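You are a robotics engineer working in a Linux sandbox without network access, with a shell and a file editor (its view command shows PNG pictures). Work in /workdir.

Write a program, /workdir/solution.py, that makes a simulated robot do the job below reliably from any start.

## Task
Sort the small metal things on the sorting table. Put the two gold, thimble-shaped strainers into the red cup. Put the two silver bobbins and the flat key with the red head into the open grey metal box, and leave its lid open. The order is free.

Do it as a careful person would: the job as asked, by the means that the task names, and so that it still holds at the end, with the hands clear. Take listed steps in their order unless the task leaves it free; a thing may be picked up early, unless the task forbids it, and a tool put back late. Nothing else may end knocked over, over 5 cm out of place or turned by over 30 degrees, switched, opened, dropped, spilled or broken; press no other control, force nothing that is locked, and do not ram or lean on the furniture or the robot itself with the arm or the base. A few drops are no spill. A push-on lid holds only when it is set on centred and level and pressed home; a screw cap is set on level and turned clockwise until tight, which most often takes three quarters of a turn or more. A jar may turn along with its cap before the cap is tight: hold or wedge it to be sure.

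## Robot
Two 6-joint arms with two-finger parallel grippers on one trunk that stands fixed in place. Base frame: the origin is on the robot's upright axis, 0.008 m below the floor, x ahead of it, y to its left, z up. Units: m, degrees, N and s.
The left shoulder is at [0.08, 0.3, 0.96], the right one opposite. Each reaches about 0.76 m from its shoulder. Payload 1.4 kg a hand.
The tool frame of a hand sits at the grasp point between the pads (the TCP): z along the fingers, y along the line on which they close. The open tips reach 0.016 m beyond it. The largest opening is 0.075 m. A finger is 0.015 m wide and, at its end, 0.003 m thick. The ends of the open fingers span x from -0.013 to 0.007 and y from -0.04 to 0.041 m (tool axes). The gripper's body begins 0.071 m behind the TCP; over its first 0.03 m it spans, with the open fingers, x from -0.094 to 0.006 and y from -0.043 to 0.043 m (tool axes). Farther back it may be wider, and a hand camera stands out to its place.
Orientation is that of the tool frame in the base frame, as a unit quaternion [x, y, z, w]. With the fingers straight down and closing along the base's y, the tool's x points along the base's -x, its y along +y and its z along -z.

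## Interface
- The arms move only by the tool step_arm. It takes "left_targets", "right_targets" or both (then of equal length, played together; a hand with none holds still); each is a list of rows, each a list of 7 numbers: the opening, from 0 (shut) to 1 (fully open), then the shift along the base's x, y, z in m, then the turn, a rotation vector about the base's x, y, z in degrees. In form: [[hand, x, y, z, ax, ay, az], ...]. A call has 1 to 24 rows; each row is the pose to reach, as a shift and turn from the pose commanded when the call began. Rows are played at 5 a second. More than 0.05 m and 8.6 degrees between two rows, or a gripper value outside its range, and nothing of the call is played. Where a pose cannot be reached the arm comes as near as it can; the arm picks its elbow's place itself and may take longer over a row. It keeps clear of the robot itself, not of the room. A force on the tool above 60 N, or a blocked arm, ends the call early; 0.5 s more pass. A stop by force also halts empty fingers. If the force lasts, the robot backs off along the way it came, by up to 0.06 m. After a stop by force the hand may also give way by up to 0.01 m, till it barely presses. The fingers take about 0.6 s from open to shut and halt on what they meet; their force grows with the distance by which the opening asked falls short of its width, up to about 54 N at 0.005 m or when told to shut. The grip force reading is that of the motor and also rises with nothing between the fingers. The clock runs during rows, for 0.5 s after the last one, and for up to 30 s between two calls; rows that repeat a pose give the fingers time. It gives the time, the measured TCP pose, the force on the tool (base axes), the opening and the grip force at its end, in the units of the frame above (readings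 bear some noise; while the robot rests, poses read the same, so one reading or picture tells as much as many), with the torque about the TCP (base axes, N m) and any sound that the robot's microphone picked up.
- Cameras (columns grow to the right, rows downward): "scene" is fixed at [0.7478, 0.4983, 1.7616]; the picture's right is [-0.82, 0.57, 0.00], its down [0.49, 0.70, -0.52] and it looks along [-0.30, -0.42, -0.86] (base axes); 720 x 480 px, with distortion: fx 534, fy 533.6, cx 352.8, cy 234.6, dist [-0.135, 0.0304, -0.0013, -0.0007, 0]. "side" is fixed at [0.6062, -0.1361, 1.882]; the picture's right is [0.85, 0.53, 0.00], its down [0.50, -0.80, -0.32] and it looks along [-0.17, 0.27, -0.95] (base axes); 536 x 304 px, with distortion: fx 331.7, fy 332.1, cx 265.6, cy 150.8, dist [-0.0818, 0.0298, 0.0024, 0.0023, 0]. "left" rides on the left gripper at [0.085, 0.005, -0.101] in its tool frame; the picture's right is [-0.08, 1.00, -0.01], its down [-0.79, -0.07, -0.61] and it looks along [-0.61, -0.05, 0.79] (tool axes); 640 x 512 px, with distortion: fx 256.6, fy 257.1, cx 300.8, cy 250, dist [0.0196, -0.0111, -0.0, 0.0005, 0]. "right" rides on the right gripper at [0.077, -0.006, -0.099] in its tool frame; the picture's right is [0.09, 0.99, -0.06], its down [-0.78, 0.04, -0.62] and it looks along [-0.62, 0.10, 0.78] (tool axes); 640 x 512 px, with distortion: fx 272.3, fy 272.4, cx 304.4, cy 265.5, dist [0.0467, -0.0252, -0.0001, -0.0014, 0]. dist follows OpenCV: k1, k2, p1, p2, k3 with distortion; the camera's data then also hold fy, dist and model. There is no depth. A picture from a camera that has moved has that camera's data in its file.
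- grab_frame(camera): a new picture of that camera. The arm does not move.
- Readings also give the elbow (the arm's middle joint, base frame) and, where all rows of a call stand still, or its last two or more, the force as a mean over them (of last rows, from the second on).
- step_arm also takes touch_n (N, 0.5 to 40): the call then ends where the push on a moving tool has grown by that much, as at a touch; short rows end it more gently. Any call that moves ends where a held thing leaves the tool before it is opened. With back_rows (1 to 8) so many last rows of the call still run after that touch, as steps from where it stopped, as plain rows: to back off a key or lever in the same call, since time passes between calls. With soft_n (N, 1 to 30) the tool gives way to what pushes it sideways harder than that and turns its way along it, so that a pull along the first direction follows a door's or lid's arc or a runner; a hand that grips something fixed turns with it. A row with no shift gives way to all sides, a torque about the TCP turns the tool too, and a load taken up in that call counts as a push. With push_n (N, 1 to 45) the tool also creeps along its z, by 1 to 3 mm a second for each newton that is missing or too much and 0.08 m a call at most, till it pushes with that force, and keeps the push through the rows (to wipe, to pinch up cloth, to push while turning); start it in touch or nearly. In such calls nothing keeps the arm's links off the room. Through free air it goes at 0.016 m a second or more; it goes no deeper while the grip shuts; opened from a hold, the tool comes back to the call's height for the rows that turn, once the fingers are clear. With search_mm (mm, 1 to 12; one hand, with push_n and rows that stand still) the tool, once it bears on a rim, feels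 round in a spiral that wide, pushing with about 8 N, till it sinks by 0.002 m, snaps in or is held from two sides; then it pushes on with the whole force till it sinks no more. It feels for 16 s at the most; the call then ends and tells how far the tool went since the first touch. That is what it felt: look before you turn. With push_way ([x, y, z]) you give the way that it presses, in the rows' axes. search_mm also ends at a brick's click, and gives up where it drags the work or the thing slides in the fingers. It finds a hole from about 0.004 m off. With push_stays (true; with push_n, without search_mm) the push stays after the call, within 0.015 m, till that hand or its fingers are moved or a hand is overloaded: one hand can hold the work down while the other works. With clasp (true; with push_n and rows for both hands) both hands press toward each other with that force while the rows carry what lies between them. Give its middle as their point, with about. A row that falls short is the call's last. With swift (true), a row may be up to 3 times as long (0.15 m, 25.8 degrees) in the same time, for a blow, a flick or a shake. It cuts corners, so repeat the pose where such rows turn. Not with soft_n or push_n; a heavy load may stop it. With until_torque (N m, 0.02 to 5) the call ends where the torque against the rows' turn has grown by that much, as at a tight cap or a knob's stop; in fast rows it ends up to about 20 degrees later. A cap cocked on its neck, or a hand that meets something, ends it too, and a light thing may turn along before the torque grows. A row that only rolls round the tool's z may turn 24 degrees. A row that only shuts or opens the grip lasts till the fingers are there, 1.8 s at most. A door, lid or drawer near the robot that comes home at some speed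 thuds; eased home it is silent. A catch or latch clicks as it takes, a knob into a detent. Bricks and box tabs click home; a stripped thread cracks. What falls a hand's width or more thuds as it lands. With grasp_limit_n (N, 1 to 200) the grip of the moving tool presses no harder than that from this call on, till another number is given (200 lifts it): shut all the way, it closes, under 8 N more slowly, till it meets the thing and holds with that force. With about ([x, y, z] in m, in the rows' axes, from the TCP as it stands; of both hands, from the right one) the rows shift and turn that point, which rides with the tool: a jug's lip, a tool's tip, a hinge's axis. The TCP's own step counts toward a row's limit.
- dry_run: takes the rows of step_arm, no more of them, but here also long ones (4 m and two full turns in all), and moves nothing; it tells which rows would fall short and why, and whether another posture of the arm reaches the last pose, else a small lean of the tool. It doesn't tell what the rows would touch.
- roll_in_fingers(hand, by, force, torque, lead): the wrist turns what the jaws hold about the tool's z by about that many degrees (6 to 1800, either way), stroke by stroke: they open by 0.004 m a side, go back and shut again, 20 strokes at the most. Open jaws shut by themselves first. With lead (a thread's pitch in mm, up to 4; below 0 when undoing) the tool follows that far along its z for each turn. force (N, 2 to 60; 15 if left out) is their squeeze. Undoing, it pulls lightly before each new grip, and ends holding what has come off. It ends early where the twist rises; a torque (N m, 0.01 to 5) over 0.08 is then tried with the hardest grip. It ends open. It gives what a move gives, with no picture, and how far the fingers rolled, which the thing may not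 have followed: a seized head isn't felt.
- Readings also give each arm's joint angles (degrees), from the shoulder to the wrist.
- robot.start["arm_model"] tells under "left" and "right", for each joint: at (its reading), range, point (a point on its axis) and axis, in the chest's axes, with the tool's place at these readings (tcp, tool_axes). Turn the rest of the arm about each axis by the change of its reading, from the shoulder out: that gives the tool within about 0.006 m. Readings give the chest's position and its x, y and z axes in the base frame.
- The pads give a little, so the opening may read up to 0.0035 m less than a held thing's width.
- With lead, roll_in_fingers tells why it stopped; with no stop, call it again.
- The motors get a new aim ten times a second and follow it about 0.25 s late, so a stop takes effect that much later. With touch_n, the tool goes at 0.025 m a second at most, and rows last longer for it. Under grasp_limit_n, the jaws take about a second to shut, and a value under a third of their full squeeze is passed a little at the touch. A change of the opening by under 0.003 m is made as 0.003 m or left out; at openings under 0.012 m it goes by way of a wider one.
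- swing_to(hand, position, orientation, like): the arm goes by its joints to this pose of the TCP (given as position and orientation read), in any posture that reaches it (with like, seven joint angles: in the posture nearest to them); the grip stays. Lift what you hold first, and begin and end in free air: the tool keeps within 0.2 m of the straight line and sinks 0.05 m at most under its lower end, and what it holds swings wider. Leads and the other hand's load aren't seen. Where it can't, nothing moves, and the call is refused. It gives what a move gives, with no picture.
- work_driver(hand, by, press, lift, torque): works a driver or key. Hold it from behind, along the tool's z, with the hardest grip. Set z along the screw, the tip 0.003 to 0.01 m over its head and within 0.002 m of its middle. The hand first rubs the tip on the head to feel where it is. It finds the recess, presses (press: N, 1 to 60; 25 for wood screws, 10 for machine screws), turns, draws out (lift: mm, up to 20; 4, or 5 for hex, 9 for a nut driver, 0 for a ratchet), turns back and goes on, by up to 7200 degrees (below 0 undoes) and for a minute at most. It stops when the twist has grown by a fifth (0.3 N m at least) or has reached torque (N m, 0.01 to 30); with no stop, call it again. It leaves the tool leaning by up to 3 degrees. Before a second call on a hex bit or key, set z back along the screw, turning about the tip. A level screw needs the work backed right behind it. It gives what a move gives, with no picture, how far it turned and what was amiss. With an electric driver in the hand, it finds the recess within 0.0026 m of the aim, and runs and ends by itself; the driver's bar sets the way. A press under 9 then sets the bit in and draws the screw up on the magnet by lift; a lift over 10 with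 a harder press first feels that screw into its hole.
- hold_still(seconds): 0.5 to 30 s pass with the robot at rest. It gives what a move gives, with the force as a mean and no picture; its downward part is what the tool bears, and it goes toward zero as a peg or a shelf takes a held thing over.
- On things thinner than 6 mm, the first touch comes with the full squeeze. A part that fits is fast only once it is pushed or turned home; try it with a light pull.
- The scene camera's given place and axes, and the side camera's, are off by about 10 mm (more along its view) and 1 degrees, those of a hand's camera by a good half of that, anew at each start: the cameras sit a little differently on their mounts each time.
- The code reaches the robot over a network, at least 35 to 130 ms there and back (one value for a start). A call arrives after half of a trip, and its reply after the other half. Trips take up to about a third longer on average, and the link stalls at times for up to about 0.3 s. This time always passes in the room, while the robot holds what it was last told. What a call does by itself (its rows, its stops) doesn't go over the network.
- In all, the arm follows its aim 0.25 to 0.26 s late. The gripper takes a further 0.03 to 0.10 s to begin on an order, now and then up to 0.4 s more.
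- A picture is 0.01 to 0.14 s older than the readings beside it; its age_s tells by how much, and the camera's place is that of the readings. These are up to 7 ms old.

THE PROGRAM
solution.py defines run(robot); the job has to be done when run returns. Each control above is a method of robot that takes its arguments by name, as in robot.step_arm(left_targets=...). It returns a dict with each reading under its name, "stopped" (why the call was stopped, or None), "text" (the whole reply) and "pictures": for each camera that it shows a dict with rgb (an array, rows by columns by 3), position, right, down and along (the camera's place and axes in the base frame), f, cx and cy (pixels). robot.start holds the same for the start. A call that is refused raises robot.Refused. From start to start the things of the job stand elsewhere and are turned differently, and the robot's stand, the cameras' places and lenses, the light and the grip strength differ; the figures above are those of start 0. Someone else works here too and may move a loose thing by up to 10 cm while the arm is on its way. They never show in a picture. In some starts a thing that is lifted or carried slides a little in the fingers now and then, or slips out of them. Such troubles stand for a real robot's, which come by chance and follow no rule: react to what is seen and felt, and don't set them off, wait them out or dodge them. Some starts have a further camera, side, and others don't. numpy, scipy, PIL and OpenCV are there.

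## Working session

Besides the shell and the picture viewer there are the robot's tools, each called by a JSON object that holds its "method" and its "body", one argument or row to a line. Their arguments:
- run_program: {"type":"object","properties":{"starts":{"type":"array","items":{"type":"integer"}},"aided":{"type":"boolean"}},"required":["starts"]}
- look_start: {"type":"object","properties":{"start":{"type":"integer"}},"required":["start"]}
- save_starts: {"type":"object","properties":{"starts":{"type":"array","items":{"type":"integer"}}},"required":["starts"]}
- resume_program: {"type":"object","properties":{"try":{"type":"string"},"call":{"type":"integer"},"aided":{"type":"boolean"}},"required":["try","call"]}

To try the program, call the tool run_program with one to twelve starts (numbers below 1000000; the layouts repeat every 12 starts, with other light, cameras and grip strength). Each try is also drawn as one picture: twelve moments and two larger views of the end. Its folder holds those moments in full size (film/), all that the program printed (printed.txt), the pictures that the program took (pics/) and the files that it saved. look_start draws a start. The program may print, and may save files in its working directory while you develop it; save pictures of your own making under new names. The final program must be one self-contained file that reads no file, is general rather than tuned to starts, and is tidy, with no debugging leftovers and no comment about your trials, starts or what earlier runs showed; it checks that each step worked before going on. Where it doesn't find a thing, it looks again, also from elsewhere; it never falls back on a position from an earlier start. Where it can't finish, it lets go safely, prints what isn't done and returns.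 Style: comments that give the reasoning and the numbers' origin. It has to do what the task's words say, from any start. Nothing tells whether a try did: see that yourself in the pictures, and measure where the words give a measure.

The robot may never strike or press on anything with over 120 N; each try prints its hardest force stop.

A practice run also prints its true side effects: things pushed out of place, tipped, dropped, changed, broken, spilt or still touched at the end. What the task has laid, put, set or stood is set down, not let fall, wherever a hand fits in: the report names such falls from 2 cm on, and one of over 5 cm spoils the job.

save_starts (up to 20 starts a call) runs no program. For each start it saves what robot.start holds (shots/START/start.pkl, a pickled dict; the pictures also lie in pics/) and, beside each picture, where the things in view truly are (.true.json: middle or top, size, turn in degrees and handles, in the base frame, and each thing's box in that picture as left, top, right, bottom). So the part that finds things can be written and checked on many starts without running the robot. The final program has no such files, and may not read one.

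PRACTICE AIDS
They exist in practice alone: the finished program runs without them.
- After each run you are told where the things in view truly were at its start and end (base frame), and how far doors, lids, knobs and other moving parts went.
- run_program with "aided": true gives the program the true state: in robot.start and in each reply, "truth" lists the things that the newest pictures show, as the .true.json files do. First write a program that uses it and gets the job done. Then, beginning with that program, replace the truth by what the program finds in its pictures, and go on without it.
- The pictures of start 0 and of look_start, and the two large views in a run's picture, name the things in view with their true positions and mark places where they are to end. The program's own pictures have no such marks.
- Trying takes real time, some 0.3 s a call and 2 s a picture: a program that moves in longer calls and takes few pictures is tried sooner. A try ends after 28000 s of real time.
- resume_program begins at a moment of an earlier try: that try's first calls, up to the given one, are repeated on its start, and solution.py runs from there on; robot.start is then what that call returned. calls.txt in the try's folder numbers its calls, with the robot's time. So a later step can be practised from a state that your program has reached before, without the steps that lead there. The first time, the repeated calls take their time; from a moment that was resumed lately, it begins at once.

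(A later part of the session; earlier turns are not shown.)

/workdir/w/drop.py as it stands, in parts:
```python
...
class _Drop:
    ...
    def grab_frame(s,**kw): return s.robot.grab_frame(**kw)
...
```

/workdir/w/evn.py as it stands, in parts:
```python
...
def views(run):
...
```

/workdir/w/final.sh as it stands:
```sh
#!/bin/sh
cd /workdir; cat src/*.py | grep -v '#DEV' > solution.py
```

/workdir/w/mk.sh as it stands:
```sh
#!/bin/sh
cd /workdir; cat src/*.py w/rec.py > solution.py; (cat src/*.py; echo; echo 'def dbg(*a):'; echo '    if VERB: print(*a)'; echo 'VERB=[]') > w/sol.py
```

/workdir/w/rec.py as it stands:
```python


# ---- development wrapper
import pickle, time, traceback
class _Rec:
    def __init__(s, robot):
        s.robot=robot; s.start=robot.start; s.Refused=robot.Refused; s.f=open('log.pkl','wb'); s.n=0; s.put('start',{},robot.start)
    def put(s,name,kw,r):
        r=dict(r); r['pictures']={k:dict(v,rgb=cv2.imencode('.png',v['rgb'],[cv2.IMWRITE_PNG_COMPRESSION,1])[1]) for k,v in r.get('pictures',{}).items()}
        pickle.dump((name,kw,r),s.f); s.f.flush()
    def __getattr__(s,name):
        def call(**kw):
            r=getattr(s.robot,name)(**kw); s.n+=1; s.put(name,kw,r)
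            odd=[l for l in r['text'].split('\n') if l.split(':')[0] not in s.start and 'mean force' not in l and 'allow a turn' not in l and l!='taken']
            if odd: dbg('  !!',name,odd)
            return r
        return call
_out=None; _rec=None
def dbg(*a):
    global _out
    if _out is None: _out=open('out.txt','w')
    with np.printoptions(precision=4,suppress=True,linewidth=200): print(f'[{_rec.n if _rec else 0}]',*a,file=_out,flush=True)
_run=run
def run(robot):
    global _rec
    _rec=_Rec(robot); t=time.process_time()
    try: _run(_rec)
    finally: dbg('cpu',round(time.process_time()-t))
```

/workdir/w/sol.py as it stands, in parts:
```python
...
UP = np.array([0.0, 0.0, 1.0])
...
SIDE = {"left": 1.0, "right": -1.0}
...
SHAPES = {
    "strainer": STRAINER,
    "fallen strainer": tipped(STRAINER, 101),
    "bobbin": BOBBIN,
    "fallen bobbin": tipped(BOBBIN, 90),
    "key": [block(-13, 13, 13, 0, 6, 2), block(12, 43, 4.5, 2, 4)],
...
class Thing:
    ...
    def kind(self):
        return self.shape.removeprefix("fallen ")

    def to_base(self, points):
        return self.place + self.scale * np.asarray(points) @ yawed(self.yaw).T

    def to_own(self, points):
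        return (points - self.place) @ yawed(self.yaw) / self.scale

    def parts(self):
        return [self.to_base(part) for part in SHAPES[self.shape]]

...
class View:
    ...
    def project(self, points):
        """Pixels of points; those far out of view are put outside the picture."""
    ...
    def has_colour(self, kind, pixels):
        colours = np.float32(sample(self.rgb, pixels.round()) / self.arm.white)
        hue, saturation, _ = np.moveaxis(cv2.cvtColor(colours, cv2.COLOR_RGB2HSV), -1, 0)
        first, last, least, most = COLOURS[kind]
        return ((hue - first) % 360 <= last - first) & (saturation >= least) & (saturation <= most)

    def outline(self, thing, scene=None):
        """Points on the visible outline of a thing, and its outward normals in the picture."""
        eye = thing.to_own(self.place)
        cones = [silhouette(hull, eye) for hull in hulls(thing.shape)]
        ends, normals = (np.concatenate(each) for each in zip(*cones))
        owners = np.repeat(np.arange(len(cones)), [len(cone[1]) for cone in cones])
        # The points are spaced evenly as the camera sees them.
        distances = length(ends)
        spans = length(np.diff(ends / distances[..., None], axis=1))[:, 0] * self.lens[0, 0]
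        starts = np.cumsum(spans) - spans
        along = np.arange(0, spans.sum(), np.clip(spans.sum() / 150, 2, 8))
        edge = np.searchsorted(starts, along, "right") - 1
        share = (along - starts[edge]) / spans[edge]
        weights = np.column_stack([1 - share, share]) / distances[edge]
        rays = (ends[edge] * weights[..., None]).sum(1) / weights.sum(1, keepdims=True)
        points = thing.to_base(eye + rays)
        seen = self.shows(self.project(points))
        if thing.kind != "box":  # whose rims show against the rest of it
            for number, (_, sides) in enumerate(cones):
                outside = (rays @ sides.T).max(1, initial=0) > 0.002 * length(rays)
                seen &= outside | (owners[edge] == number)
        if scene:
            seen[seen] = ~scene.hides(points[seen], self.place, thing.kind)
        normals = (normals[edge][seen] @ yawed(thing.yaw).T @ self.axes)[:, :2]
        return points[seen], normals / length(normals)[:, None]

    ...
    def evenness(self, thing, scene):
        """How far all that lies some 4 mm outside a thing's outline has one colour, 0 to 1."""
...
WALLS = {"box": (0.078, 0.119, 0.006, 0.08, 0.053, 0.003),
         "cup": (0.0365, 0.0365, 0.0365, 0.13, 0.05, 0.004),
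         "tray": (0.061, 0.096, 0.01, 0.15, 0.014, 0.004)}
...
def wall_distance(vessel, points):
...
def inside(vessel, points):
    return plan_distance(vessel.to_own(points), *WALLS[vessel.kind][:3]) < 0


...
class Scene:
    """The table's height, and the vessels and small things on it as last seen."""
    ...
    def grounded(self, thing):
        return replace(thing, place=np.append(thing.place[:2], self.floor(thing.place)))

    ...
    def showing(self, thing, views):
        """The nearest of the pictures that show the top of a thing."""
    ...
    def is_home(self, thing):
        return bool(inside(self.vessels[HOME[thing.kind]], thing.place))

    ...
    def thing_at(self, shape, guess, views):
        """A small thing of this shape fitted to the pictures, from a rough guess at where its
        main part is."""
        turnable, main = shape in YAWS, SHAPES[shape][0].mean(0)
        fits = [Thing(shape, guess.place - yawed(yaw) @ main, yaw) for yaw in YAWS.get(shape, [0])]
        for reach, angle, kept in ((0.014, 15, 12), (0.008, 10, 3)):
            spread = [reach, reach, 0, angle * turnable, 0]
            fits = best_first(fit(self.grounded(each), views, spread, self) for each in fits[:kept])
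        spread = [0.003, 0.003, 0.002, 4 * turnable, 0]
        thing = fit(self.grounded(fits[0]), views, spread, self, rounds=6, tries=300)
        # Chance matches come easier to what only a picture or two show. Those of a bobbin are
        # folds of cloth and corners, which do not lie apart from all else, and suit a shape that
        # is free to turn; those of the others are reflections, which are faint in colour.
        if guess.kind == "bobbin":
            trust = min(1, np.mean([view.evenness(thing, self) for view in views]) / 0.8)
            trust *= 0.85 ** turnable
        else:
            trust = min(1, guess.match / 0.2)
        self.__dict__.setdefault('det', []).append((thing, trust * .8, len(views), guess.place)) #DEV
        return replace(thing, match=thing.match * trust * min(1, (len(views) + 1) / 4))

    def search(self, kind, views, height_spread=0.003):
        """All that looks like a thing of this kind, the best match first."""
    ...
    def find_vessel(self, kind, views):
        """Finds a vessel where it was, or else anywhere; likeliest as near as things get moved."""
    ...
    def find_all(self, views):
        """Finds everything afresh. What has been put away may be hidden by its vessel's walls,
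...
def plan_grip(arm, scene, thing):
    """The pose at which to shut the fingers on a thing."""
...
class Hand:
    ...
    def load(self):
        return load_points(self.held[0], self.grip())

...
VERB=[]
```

```bash
cd /workdir/w && cat > evg.py <<'E'
from evn import *
for run in sys.argv[1:]:
    V=views(run); sc=Scene(V[:24]); R=[]
    sets=[('survey',V[:24]),('last',V[-8:])]
    if '414' in run: sets+=[('a',V[26:34]),('b',V[34:42]),('c',V[-16:-8])]
    for name,W in sets:
        sc.det=[]
        try:
            for k in WALLS: sc.find_vessel(k,W)
        except Setback as e: print(run,name,e); continue
        sc.search('bobbin',W)
        for t,tr,n,g in sc.det:
            if t.kind!='bobbin' or t.match<.15 or not inside(sc.vessels['tray'],t.place): continue
            N=sc.showing(Thing('bobbin',g,0),W)
            gm=[q.match for q in sc.guesses if np.allclose(q.place,g)][0]
            pts=t.to_base(np.vstack(SHAPES[t.shape])[::8]); mid=pts.mean(0); pts=mid+.5*(pts-mid)
            grey=np.mean([v.has_colour('bobbin',v.project(pts[None])).mean() for v in N])
            brown=np.mean([v.has_colour('tray',v.project(pts[None])).mean() for v in N])
            R.append((run,name,t.shape,t.place,t.match,n,np.mean([v.evenness(t,sc) for v in N]),gm,grey,brown,float(wall_distance(sc.vessels['tray'],t.place+.004*UP))))
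    pickle.dump(R,open(f'G_{run}.pkl','wb'))
E
export OMP_NUM_THREADS=1 OPENBLAS_NUM_THREADS=1
(for s in 414 408 409 410 411 412 413 415 416 417 418 419; do echo 023_start$s; done; for s in 300 301 302 303 304 305 307 308; do echo 017_start$s; done; for s in $(seq 204 215); do echo 016_start$s; done;  for s in $(seq 120 131); do echo 015_start$s; done) | timeout 3000 xargs -P2 -n2 python evg.py | tr '\n' ' '
```

```text
Still running in the background as job /tmp/bash_jobs.1000/49502e6ec730 (pid 21136).
```

```bash
cd /workdir/w && cat /tmp/bash_jobs.1000/49502e6ec730/std*; cat > evgs.py <<'E'
import pickle,glob,numpy as np
R=[r for f in sorted(glob.glob('G_*.pkl')) for r in pickle.load(open(f,'rb'))]
def base(r): return r[4]*(.85 if 'fallen' in r[2] else 1)*min(1,(r[5]+1)/4)/.2
def cert(r): return base(r)*min(1,r[6]/.8)
true={}
for r in R:
    if r[1]=='survey' and cert(r)>true.get((r[0],r[1]),(0,))[0]: true[r[0],r[1]]=(cert(r),r[3])
for n in('a','b','c','last'): true['023_start414',n]=(0,np.array([.572,.034,.86]))
ist=lambda r:(r[0],r[1]) in true and np.linalg.norm((true[r[0],r[1]][1]-r[3])[:2])<.012
T=[r for r in R if ist(r) and r[2]=='bobbin']; F=[r for r in R if not ist(r) and base(r)>1 and r[10]>.005]
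for nm,X in(('true',T),('false',F)):
    print(nm,len(X))
    for k,l in((4,'raw'),(7,'guess'),(8,'grey'),(9,'brown')): print('  ',l,np.percentile([r[k] for r in X],[0,5,50,90,97,100]).round(2))
for r in T:
    if '414' in r[0]: print(r[1],np.round(r[4:],3))
for r in sorted(F,key=lambda r:-base(r)*r[8])[:12]: print(r[0][-3:],r[1],r[2][:3],r[3].round(3),np.round(r[4:],3),round(base(r)*r[8],2))
E
python evgs.py
```

```text
true 48
   raw [0.27 0.3  0.35 0.4  0.42 0.43]
   guess [0.3  0.34 0.38 0.41 0.42 0.42]
   grey [0.92 0.94 0.97 0.99 0.99 1.  ]
   brown [0.01 0.02 0.04 0.06 0.08 0.1 ]
false 89
   raw [0.2  0.2  0.24 0.27 0.29 0.3 ]
   guess [0.11 0.12 0.15 0.18 0.2  0.22]
   grey [0.   0.01 0.15 0.27 0.35 0.36]
   brown [0.56 0.74 0.94 1.   1.   1.  ]
survey [0.352 8.    0.789 0.424 0.99  0.021 0.05 ]
last [0.329 8.    0.416 0.347 0.984 0.031 0.011]
a [0.271 7.    0.448 0.302 0.97  0.036 0.014]
b [0.309 8.    0.41  0.304 0.938 0.073 0.01 ]
c [0.315 6.    0.393 0.334 0.958 0.049 0.012]
128 survey bob [ 0.532 -0.064  0.859] [0.304 8.    0.385 0.115 0.286 0.797 0.008] 0.44
413 last bob [0.466 0.027 0.867] [0.243 6.    0.51  0.169 0.354 0.75  0.008] 0.43
209 last bob [0.468 0.027 0.867] [0.232 6.    0.483 0.174 0.354 0.556 0.009] 0.41
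413 survey bob [0.468 0.028 0.866] [0.224 8.    0.508 0.139 0.365 0.797 0.008] 0.41
303 survey bob [0.492 0.063 0.862] [0.217 8.    0.5   0.115 0.349 0.646 0.008] 0.38
205 last bob [0.557 0.021 0.85 ] [0.27  7.    0.396 0.206 0.262 0.821 0.007] 0.35
210 survey bob [0.474 0.062 0.857] [2.43e-01 8.00e+00 4.92e-01 1.44e-01 2.86e-01 9.01e-01 6.00e-03] 0.35
415 survey bob [0.544 0.049 0.869] [0.201 8.    0.401 0.12  0.344 0.74  0.012] 0.35
209 survey bob [0.47  0.029 0.865] [2.26e-01 8.00e+00 4.97e-01 1.60e-01 3.02e-01 6.04e-01 7.00e-03] 0.34
126 survey bob [ 0.539 -0.129  0.856] [0.288 8.    0.543 0.141 0.229 0.906 0.008] 0.33
126 survey bob [0.473 0.061 0.858] [0.253 8.    0.468 0.14  0.24  0.859 0.008] 0.3
211 survey bob [0.547 0.049 0.867] [0.2   8.    0.397 0.121 0.292 0.688 0.009] 0.29
```

```bash
cd /workdir && python - <<'E'
p='src/d_views.py'; s=open(p).read()
old='''    def outline(self, thing, scene=None):
'''
new='''    def share_in_colour(self, thing):
        """How much of the inner half of a thing has the colour of its kind."""
        points = np.vstack(thing.parts())
        return self.has_colour(thing.kind, self.project((points + points.mean(0))[None] / 2)).mean()

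    def outline(self, thing, scene=None):
'''
assert old in s; open(p,'w').write(s.replace(old,new))
p='src/f_scene.py'; s=open(p).read()
old='''            trust *= 0.85 ** turnable
'''
new='''            if inside(self.vessels["tray"], thing.place):  # whose empty corners are brown
                trust = max(trust, np.mean([view.share_in_colour(thing) for view in views]))
            trust *= 0.85 ** turnable
'''
assert old in s; open(p,'w').write(s.replace(old,new))
E
sh w/mk.sh; cd w; sed -n 75,120p ../src/c_shapes.py; cat > r414b.py <<'E'
import pickle,sol,time
from sol import *
arms,V=pickle.load(open('X414.pkl','rb')); sc=pickle.load(open('X414s.pkl','rb'))
sol.VERB.append(1)
sc.find_all([V[k] for k in V if 226<=k<=242])
tray=sc.vessels['tray']
b=[t for t in sc.things if t.kind=='bobbin' and not sc.is_home(t)][0]
print(tray.to_own(b.place), tray.to_own(np.array([.572,.034,.86])))
for s,a in arms.items():
    try: g=plan_grip(a,sc,b); print(s,g.place-b.place,g.axes.round(2),g.cost)
    except Setback as e: print(e)
for shape in('bobbin','strainer','fallen strainer','fallen bobbin'):
  print(shape)
  for dx in (.0125,.016,.02,.025,.03,.05):
    row=[]
    for dy in (.0125,.016,.02,.025,.03,.05):
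        t=sc.grounded(Thing(shape,tray.to_base(np.array([-.061+dx,-.096+dy,0])),45.)); sc.things=[t]; ok=''
        for s,a in arms.items():
            try: plan_grip(a,sc,t); ok+=s[0]
            except Setback: ok+='-'
        row.append(ok)
    print(dx,*row)
E
python r414b.py
```

```text
@dataclass(frozen=True, eq=False)
class Thing:
    shape: str
    place: np.ndarray
    yaw: float = 0.0
    scale: float = 1.0
    match: float = 0.0  # how well its outline was seen in the pictures

    @property
    def kind(self):
        return self.shape.removeprefix("fallen ")

    def to_base(self, points):
        return self.place + self.scale * np.asarray(points) @ yawed(self.yaw).T

    def to_own(self, points):
        return (points - self.place) @ yawed(self.yaw) / self.scale

    def parts(self):
        return [self.to_base(part) for part in SHAPES[self.shape]]

    def changed(self, by):
        """Shifted by x, y and z, turned and scaled."""
        return replace(self, place=self.place + by[:3], yaw=self.yaw + by[3],
                       scale=self.scale + by[4])


   again box [0.60439508 0.2455496  0.8548763 ] [ 0.6 -2.3 -0.7] 0 26
   again cup [ 0.71622708 -0.11693732  0.85130647] [-0.9 -3.   0.8] 0 51
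   again tray [ 0.50728444 -0.03475082  0.85535663] [-0.9 -1.5  0.2] 0 53
search key 8 key [0.587 0.285] 0.48;
search strainer 8
search bobbin 8 bob [0.586 0.285] 0.35; bob [0.572 0.032] 0.32; fal [0.57  0.032] 0.21;
all 0.856 
     box [0.605  0.2432 0.8542] -6 0.98 0.26 
     cup [ 0.7154 -0.1199  0.8521] 0 1.01 0.51 
     tray [ 0.5064 -0.0363  0.8556] 168 1.00 0.53 
     key [0.5866 0.2852 0.8583] 353 1.00 0.48 
     bobbin [0.5718 0.0322 0.8591] 0 1.00 0.32
[-0.04997797 -0.08032884  0.00347259] [-0.04977512 -0.08215229  0.00439011]
left [-0.01280405 -0.00195892  0.01914672] [[-0.67 -0.04  0.74]
 [ 0.08  0.99  0.12]
 [-0.74  0.14 -0.66]] 9.613384317920996
[0.62 0.24 0.9 ] is out of the right arm's reach
bobbin
0.0125 l- l- l- l- l- l-
0.016 l- l- l- l- l- l-
0.02 l- l- l- l- l- l-
0.025 l- l- l- l- l- l-
0.03 l- l- l- l- l- l-
0.05 l- l- l- l- l- l-
strainer
0.0125 -r -r -r -r -r -r
0.016 -r -r -r -r -r -r
0.02 -r -r -r -r -r -r
0.025 -r -r -r -r -r -r
0.03 -r -r -r -r -r -r
0.05 -r -r -r -r -r -r
fallen strainer
0.0125 -r -r -r -r -r -r
0.016 -r -r -r -r -r -r
0.02 -r -r -r -r -r -r
0.025 -r -r -r -r -r -r
0.03 -r -r -r -r -r -r
0.05 -r -r -r -r -r -r
fallen bobbin
0.0125 l- l- l- l- l- l-
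0.016 l- l- l- l- l- l-
0.02 l- l- l- l- l- l-
0.025 l- l- l- l- l- l-
0.03 l- l- l- l- l- l-
0.05 l- l- l- l- l- l-
```

```bash
cd /workdir/w && python - <<'E'
import cv2,numpy as np
ims=[cv2.imread(f'../runs/023_start414/pics/{n}_right.png')[::-1,::-1] for n in('069','072','081','083')]
cv2.imwrite('m414.png',np.vstack([np.hstack(ims[:2]),np.hstack(ims[2:])]))
E
```

```text
(no output)
```

View /workdir/w/m414.png

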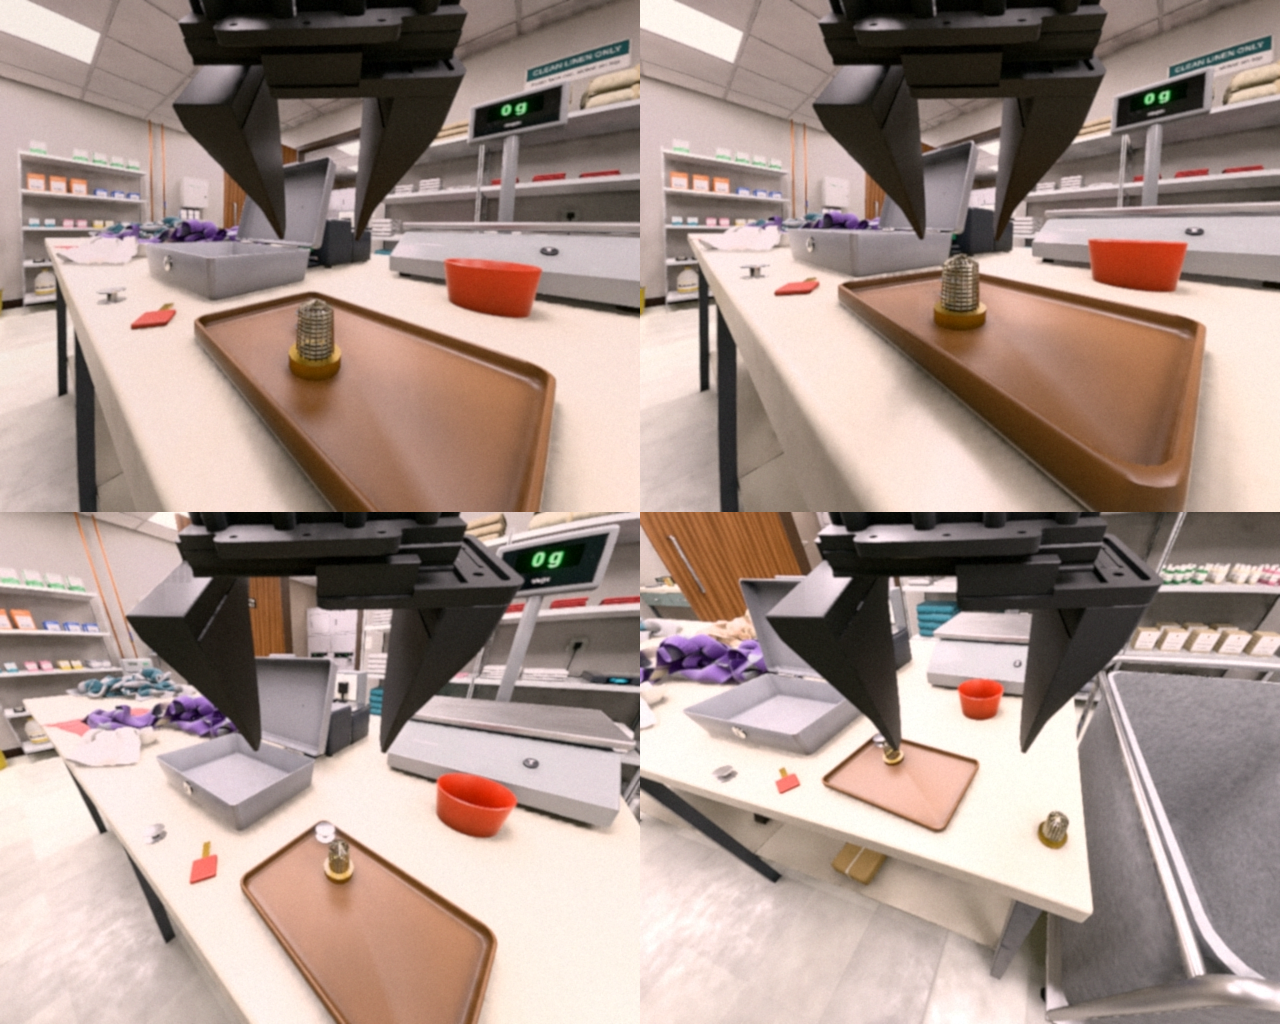

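{"method": "resume_program", "body": {
  "try": "023_start414",
  "call": 209
}}

```text
start 414: the program crashed; ended at 426 s after 0 calls; force stops 0; side effects: none; picture: runs/026_start414/film.png
truly, at the start (base frame, m): inlet strainer middle [0.487, -0.031, 0.883], turned -88.0 degrees; coin cup middle [0.716, -0.117, 0.884], turned 22.0 degrees; inlet strainer middle [0.453, -0.243, 0.879], turned 42.0 degrees; bobbin middle [0.526, 0.003, 0.869], turned -127.0 degrees; cash box middle [0.605, 0.246, 0.885], turned -95.0 degrees; bobbin middle [0.457, 0.228, 0.865], turned 113.0 degrees; coin drawer key middle [0.468, 0.135, 0.862], turned 54.0 degrees; amenity tray middle [0.508, -0.035, 0.866], turned -102.0 degrees; cash box lid middle [0.733, 0.234, 0.992], turned to 105.0 degrees (shut 0.0, open 105.0); table napkin middle [0.559, 0.624, 0.877], its own corners [[0.588, 0.71, 0.859], [0.634, 0.57, 0.896], [0.544, 0.493, 0.861], [0.518, 0.654, 0.859]], 35% lying open; ticket printer print key middle [0.788, 0.219, 0.907], slid to -0.0 (shut 0.0, open 0.003); laundry scale tare button middle [0.818, -0.183, 0.923], slid to -0.0 (shut 0.0, open 0.002)
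truly, at the end (base frame, m): inlet strainer middle [0.721, -0.102, 0.883], turned -145.0 degrees; coin cup middle [0.716, -0.119, 0.884], turned 22.0 degrees; inlet strainer middle [0.71, -0.132, 0.883], turned 101.0 degrees; bobbin middle [0.572, 0.034, 0.869], turned -30.0 degrees; cash box middle [0.605, 0.246, 0.885], turned -95.0 degrees; bobbin middle [0.602, 0.212, 0.869], turned 118.0 degrees; coin drawer key middle [0.602, 0.285, 0.866], turned -6.0 degrees; table napkin middle [0.559, 0.624, 0.877], its own corners [[0.588, 0.71, 0.859], [0.634, 0.57, 0.896], [0.544, 0.493, 0.861], [0.518, 0.654, 0.859]], 35% lying open
truly, parts that move: cash box lid turns from 0 (shut) to 105 (open) degrees: 105 at the start, 105 to 105 on the way, 105 at the end; ticket printer print key slides from 0 (shut) to 3 (open) mm: -0 at the start, -0 to -0 on the way, -0 at the end; laundry scale tare button slides from 0 (shut) to 2 (open) mm: -0 at the start, -0 to -0 on the way, -0 at the end; ticket printer lid turns from 0 (shut) to 100 (open) degrees: -0 at the start, -0 to -0 on the way, -0 at the end
Traceback (most recent call last):
  File "solution.py", line 1448, in run
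    try: _run(_rec)
         ~~~~^^^^^^
  File "solution.py", line 1415, in run
    job = Job(robot)
  File "solution.py", line 1119, in __init__
    self.hands = [Hand(robot, side) for side in SIDE]
                  ~~~~^^^^^^^^^^^^^
  File "solution.py", line 972, in __init__
    self.robot, self.side, self.arm = robot, side, Arm(side, robot.start)
                                                   ~~~^^^^^^^^^^^^^^^^^^^
  File "solution.py", line 135, in __init__
    self.mount_place = (start["pictures"][side]["position"] - place) @ axes
                        ~~~~~~~~~~~~~~~~~^^^^^^
KeyError: 'left'
```

```bash
cd /workdir && python - <<'E'
p='w/rec.py'; s=open(p).read()
old="        s.robot=robot; s.start=robot.start;"
new="""        for side in SIDE:
            if side not in robot.start['pictures']: robot.start['pictures'][side]=robot.grab_frame(camera=side)['pictures'][side]
        s.robot=robot; s.start=robot.start;"""
assert old in s; open(p,'w').write(s.replace(old,new))
E
sh w/mk.sh
```

```text
(no output)
```

{"method": "resume_program", "body": {
  "try": "023_start414",
  "call": 209
}}

```text
start 414: the program ran to its end; ended at 1050 s after 288 calls; force stops 0; side effects: none; picture: runs/027_start414/film.png
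truly, at the start (base frame, m): inlet strainer middle [0.487, -0.031, 0.883], turned -88.0 degrees; coin cup middle [0.716, -0.117, 0.884], turned 22.0 degrees; inlet strainer middle [0.453, -0.243, 0.879], turned 42.0 degrees; bobbin middle [0.526, 0.003, 0.869], turned -127.0 degrees; cash box middle [0.605, 0.246, 0.885], turned -95.0 degrees; bobbin middle [0.457, 0.228, 0.865], turned 113.0 degrees; coin drawer key middle [0.468, 0.135, 0.862], turned 54.0 degrees; amenity tray middle [0.508, -0.035, 0.866], turned -102.0 degrees; cash box lid middle [0.733, 0.234, 0.992], turned to 105.0 degrees (shut 0.0, open 105.0); table napkin middle [0.559, 0.624, 0.877], its own corners [[0.588, 0.71, 0.859], [0.634, 0.57, 0.896], [0.544, 0.493, 0.861], [0.518, 0.654, 0.859]], 35% lying open; ticket printer print key middle [0.788, 0.219, 0.907], slid to -0.0 (shut 0.0, open 0.003); laundry scale tare button middle [0.818, -0.183, 0.923], slid to -0.0 (shut 0.0, open 0.002)
truly, at the end (base frame, m): inlet strainer middle [0.721, -0.102, 0.883], turned -145.0 degrees; coin cup middle [0.716, -0.119, 0.884], turned 22.0 degrees; inlet strainer middle [0.71, -0.132, 0.883], turned 101.0 degrees; bobbin middle [0.561, 0.178, 0.869], turned 36.0 degrees; cash box middle [0.605, 0.246, 0.885], turned -95.0 degrees; bobbin middle [0.602, 0.212, 0.869], turned 118.0 degrees; coin drawer key middle [0.602, 0.285, 0.866], turned -6.0 degrees; table napkin middle [0.559, 0.624, 0.877], its own corners [[0.588, 0.71, 0.859], [0.634, 0.57, 0.896], [0.544, 0.493, 0.861], [0.518, 0.654, 0.859]], 35% lying open
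truly, parts that move: cash box lid turns from 0 (shut) to 105 (open) degrees: 105 at the start, 105 to 105 on the way, 105 at the end; ticket printer print key slides from 0 (shut) to 3 (open) mm: -0 at the start, -0 to -0 on the way, -0 at the end; laundry scale tare button slides from 0 (shut) to 2 (open) mm: -0 at the start, -0 to -0 on the way, -0 at the end; ticket printer lid turns from 0 (shut) to 100 (open) degrees: -0 at the start, -0 to -0 on the way, -0 at the end
Looking again, as the box is no longer where it was.
Looking again, as the fingers missed the bobbin.
Looking again, as the fingers missed the bobbin.
Not done: 2 x strainer not known to be in the cup.
```

```bash
cd /workdir && grep -v "  move" runs/027_start414/out.txt | cut -c1-190 | head -120
```

```text
[53] calibrated 3319 (array([-0.2,  0.4,  0.1,  1.4,  0.2,  0.3]), array([-0.005 , -0.0001,  0.0034])) (array([ 0.2,  0.2,  0.2, -2. ,  0. ,  0.6]), array([-0.002 ,  0.0003, -0.0014]))
[53] search tray 24 tra [ 0.507 -0.035] 0.52;
[53] search box 24 box [0.606 0.246] 0.30;
[53] search cup 24 cup [ 0.715 -0.118] 0.54;
[53] search tray 24 tra [ 0.507 -0.035] 0.52;
[53] search key 24 key [0.587 0.286] 0.51; key [ 0.701 -0.097] 0.43; key [ 0.777 -0.136] 0.28; key [ 0.778 -0.065] 0.25;
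[53] search strainer 24
[53] search bobbin 24 bob [0.571 0.034] 0.37; bob [0.587 0.286] 0.36; bob [0.601 0.212] 0.36; fal [0.6   0.212] 0.26; fal [0.568 0.034] 0.24; fal [0.584 0.286] 0.22;
[53] all 0.8552 
     box [0.6064 0.2462 0.8529] -6 0.99 0.30 
     cup [ 0.7148 -0.1182  0.8514] 0 1.00 0.54 
     tray [ 0.5066 -0.0354  0.8551] 168 1.00 0.52 
     key [0.5873 0.286  0.858 ] -6 1.00 0.51 
     bobbin [0.5713 0.0339 0.8583] 0 1.00 0.37 
     bobbin [0.6008 0.2116 0.8572] 0 1.00 0.36
[70]    again box [0.6064 0.2462 0.8529] [-2.4 -1.2  1.6] 0 28
[70]    again cup [ 0.7148 -0.1182  0.8514] [-0.2 -0.5  0.4] 0 51
[70]    again tray [ 0.5066 -0.0354  0.8551] [-0.9 -1.5  0.5] 0 50
[70] search key 8 key [0.586 0.285] 0.45; key [ 0.692 -0.107] 0.36; key [ 0.783 -0.067] 0.32;
[70] search strainer 8
[70] search bobbin 8 bob [0.6  0.21] 0.33; bob [0.575 0.038] 0.26; fal [0.567 0.032] 0.24; fal [0.597 0.213] 0.20; bob [ 0.781 -0.018] 0.17;
[70] all 0.8552 
     box [0.604  0.245  0.8545] -6 0.99 0.28 
     cup [ 0.7147 -0.1187  0.8518] 0 1.00 0.51 
     tray [ 0.5057 -0.0369  0.8556] 168 1.00 0.50 
     key [0.5864 0.285  0.8587] 355 1.00 0.45 
     bobbin [0.5999 0.2101 0.8576] 0 1.00 0.33 
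     bobbin [0.5747 0.038  0.8554] 0 1.00 0.26
[87]    again box [0.604  0.245  0.8545] [ 0.5  0.2 -0.1] 0 28
[87]    again cup [ 0.7147 -0.1187  0.8518] [ 1.4  1.8 -0.7] 0 50
[87]    again tray [ 0.5057 -0.0369  0.8556] [ 0.6  2.1 -0.4] 0 48
[87] search key 16 key [0.587 0.286] 0.47; key [ 0.702 -0.096] 0.41; key [ 0.783 -0.182] 0.29; key [ 0.783 -0.082] 0.29;
[87] search strainer 16
[87] search bobbin 16 bob [0.587 0.287] 0.36; bob [0.571 0.035] 0.35; bob [0.6   0.211] 0.32; fal [0.57  0.036] 0.23; fal [0.6   0.212] 0.22;
[87] all 0.8552 
     box [0.6044 0.2453 0.8544] -6 0.99 0.28 
     cup [ 0.7161 -0.1169  0.851 ] 0 1.00 0.50 
     tray [ 0.5063 -0.0347  0.8552] 168 1.00 0.48 
     key [0.5865 0.2863 0.8584] -6 1.00 0.47 
     bobbin [0.571  0.0353 0.8599] 0 1.00 0.35 
     bobbin [0.6001 0.2106 0.8579] 0 1.00 0.32
[87] == sort bobbin [0.571  0.0353 0.8599]
[87] offer left 10.192745258477972 0.8606451331759026 1.1382149132511388
[90]    again bobbin [0.571  0.0353 0.8599] [-2.2 -2.2  0. ] 0 29
[90]    again tray [ 0.5063 -0.0347  0.8552] [ 0.2 -1.8 -0.3] 0 47
[90]    again bobbin [0.5689 0.0331 0.8599] [-0.  -0.1  0. ] 0 29
[93]    again bobbin [0.5689 0.0331 0.8599] [0.6 1.7 0. ] 0 33
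[96] gripped bobbin [0.5695 0.0348 0.8599] 0.0264 [ 0.0006  0.0005 -0.0004]
[99]    again box [0.6044 0.2453 0.8544] [2.8 1.9 0.5] 1 23
[104] SETBACK the box is no longer where it was
[122]    again box [0.6044 0.2453 0.8544] [ 0.7  2.1 -1.3] 0 30
[122]    again cup [ 0.7161 -0.1169  0.851 ] [-1.4 -0.2  0.5] 0 54
[122]    again tray [ 0.5063 -0.0347  0.8552] [11.2 -9.7 -0.3] 5 51
[122] search key 8 key [0.588 0.288] 0.47; key [ 0.785 -0.063] 0.33;
[122] search strainer 8
[122] search bobbin 8 bob [0.602 0.211] 0.30; bob [0.569 0.029] 0.29; fal [0.601 0.213] 0.22; fal [0.565 0.029] 0.20;
[122] all 0.8552 
     box [0.6052 0.2473 0.8531] -5 0.99 0.30 
     cup [ 0.7146 -0.1171  0.8515] 0 1.00 0.54 
     tray [ 0.5175 -0.0444  0.8549] 173 1.00 0.51 
     key [0.5875 0.2878 0.8571] -5 1.00 0.47 
     bobbin [0.6023 0.2113 0.8553] 0 1.00 0.30 
     bobbin [0.569  0.0293 0.8615] 0 1.00 0.29
[139]    again box [0.6052 0.2473 0.8531] [ 0.5 -1.2 -0.1] 0 27
[139]    again cup [ 0.7146 -0.1171  0.8515] [-0.3 -2.4  0.5] 0 50
[139]    again tray [ 0.5175 -0.0444  0.8549] [ 0.3 -0.4  0. ] 0 50
[139] search key 16 key [0.588 0.287] 0.47; key [ 0.707 -0.095] 0.39; key [ 0.782 -0.087] 0.32; key [ 0.778 -0.162] 0.31;
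[139] search strainer 16
[139] search bobbin 16 bob [0.588 0.286] 0.35; bob [0.602 0.211] 0.31; bob [0.57  0.027] 0.30; fal [0.599 0.211] 0.22; fal [0.565 0.028] 0.21;
[139] all 0.8552 
     box [0.6057 0.2461 0.8531] -5 0.99 0.27 
     cup [ 0.7143 -0.1195  0.8521] 0 1.00 0.50 
     tray [ 0.5178 -0.0448  0.8549] 173 1.00 0.50 
     key [0.5875 0.2866 0.8573] -6 1.00 0.47 
     bobbin [0.6022 0.2112 0.8556] 0 1.00 0.31 
     bobbin [0.5702 0.0271 0.8597] 0 1.00 0.30
[139] == sort bobbin [0.5702 0.0271 0.8597]
[139] offer left 6.197473241448208 0.1511111111111111 1.0906670863061196
[141]    again bobbin [0.5702 0.0271 0.8597] [-0.6  4.2  0. ] 0 30
[144]    again bobbin [0.5697 0.0313 0.8597] [ 1.2 -2.1  0. ] 0 34
[148] gripped bobbin [0.5709 0.0292 0.8597] 0.0 [-0.0032  0.0015 -0.003 ]
[149] SETBACK the fingers missed the bobbin
[167]    again box [0.6057 0.2461 0.8531] [-0.7  1.1  0.1] 0 31
[167]    again cup [ 0.7143 -0.1195  0.8521] [-0.1  2.6 -0.1] 0 55
[167]    again tray [ 0.5178 -0.0448  0.8549] [ 6.9  2.9 -0.4] -1 50
[167] search key 8 key [0.587 0.288] 0.46; key [ 0.788 -0.066] 0.31;
[167] search strainer 8
[167] search bobbin 8 bob [0.602 0.212] 0.35; bob [0.58 0.02] 0.31; fal [0.601 0.212] 0.23; fal [0.575 0.021] 0.23; bob [ 0.46  -0.121] 0.16;
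[167] all 0.8552 
     box [0.605  0.2472 0.8531] -6 0.99 0.31 
     cup [ 0.7143 -0.1169  0.852 ] 0 1.00 0.55 
     tray [ 0.5246 -0.042   0.8545] 173 1.00 0.50 
     key [0.5874 0.288  0.8574] -6 1.00 0.46 
     bobbin [0.6023 0.2121 0.8561] 0 1.00 0.35 
     bobbin [0.5801 0.0196 0.8597] 0 1.00 0.31
[184]    again box [0.605  0.2472 0.8531] [ 0.9 -0.8 -0.2] 0 27
[184]    again cup [ 0.7143 -0.1169  0.852 ] [ 0.4 -2.9 -0. ] 0 51
[184]    again tray [ 0.5246 -0.042   0.8545] [-0.1 -1.1  0.3] 0 50
[184] search key 16 key [0.587 0.287] 0.47; key [ 0.695 -0.103] 0.37; key [ 0.783 -0.084] 0.29; key [ 0.787 -0.161] 0.29;
[184] search strainer 16
[184] search bobbin 16 bob [0.587 0.286] 0.35; bob [0.582 0.018] 0.33; bob [0.602 0.212] 0.33; fal [0.584 0.287] 0.29; fal [0.601 0.211] 0.23; fal [0.58  0.018] 0.23;
[184] all 0.8552 
     box [0.6059 0.2465 0.8529] -5 0.99 0.27 
     cup [ 0.7147 -0.1197  0.852 ] 0 1.00 0.51 
     tray [ 0.5245 -0.043   0.8548] 172 1.00 0.50 
     key [0.5873 0.2865 0.8575] -6 1.00 0.47 
     bobbin [0.6021 0.2118 0.8565] 0 1.00 0.33 
     bobbin [0.5822 0.0178 0.8577] 0 1.00 0.33
[184] == sort bobbin [0.5822 0.0178 0.8577]
[184] offer left 5.703704057646057 0.08704559859667826 1.107278434851174
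[186]    again bobbin [0.5822 0.0178 0.8577] [1.8 3.  0. ] 0 32
[190]    again bobbin [0.5839 0.0209 0.8577] [-1.7 -2.8  0. ] 0 30
[196] gripped bobbin [0.5823 0.0181 0.8577] 0.0 [ 0.0029 -0.0014  0.0026]
[197] SETBACK the fingers missed the bobbin
[215]    again box [0.6059 0.2465 0.8529] [-1.3  0.5  1.1] 0 30
[215]    again cup [ 0.7147 -0.1197  0.852 ] [ 0.3  3.2 -0.1] 0 55
[215]    again tray [ 0.5245 -0.043   0.8548] [ 8.1  1.2 -0.5] -1 51
[215] search key 8 key [0.587 0.288] 0.46; key [ 0.695 -0.099] 0.38; key [ 0.784 -0.071] 0.29;
[215] search strainer 8
[215] search bobbin 8 bob [0.601 0.213] 0.35; bob [0.592 0.028] 0.31; fal [0.6   0.213] 0.24; fal [0.591 0.028] 0.23; bob [ 0.467 -0.12 ] 0.18; bob [ 0.779 -0.026] 0.16;
```

```bash
cd /workdir && python - <<'E'
p='src/f_scene.py'; s=open(p).read()
old='''            if inside(self.vessels["tray"], thing.place):  # whose empty corners are brown
'''
new='''            if inside(self.vessels["tray"], thing.place):  # there its grey tells it from a corner
'''
assert old in s; open(p,'w').write(s.replace(old,new))
E
sh w/final.sh && python -c "import solution" && grep -n "dbg\|DEV\|truth\|open(" solution.py; awk 'length>100' solution.py; wc -l solution.py; cp solution.py w/final_v3.py; diff w/final_v2.py solution.py; sed -n 1,60p solution.py
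```

```text
1405 solution.py
358a359,363
>     def share_in_colour(self, thing):
>         """How much of the inner half of a thing has the colour of its kind."""
>         points = np.vstack(thing.parts())
>         return self.has_colour(thing.kind, self.project((points + points.mean(0))[None] / 2)).mean()
> 
709a715,716
>             if inside(self.vessels["tray"], thing.place):  # there its grey tells it from a corner
>                 trust = max(trust, np.mean([view.share_in_colour(thing) for view in views]))
"""Sorts two strainers into the red cup, and two bobbins and a key into the open box.

The arms read their pose some degrees wrong and the hand cameras sit some millimetres off their
data, which is too much for things of 25 mm. So the hands first look round the table, and these
errors are solved for from the pictures. Things are then found by colour and contrast, and placed
by fitting their outlines. Each one is measured again from close by just before it is gripped, its
vessel likewise, and grips and paths are chosen against a model of what stands on the table.

Lengths are in metres and angles in degrees, but for joint vectors, which are in radians.
"""
from collections import Counter
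from contextlib import suppress
from copy import copy
from dataclasses import dataclass, replace
from functools import cache, cached_property
from itertools import combinations, cycle, pairwise

import cv2
import numpy as np
from scipy import ndimage
from scipy.spatial import ConvexHull
from scipy.spatial.transform import Rotation

UP = np.array([0.0, 0.0, 1.0])


class Setback(Exception):
    """A step did not work; the hands have to get clear and look again."""


class Slip(Setback):
    """What a hand carried has left its fingers."""


def turn(axis, angle):
    """Rotation matrices about x, y or z (axis 0, 1 or 2) for an array of angles in radians."""
    angle = np.asarray(angle, float)
    i, j = (axis + 1) % 3, (axis + 2) % 3
    matrix = np.zeros(angle.shape + (3, 3))
    matrix[..., axis, axis] = 1
    matrix[..., i, i] = matrix[..., j, j] = np.cos(angle)
    matrix[..., j, i] = np.sin(angle)
    matrix[..., i, j] = -np.sin(angle)
    return matrix


def yawed(degrees):
    return turn(2, np.radians(degrees))


def grid(*axes):
    """All combinations of the given values, one to a row."""
    return np.stack(np.meshgrid(*axes, indexing="ij"), -1).reshape(-1, len(axes)).astype(float)


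def steps(reach, step):
    count = round(reach / step)
    return np.arange(-count, count + 1) * step
```

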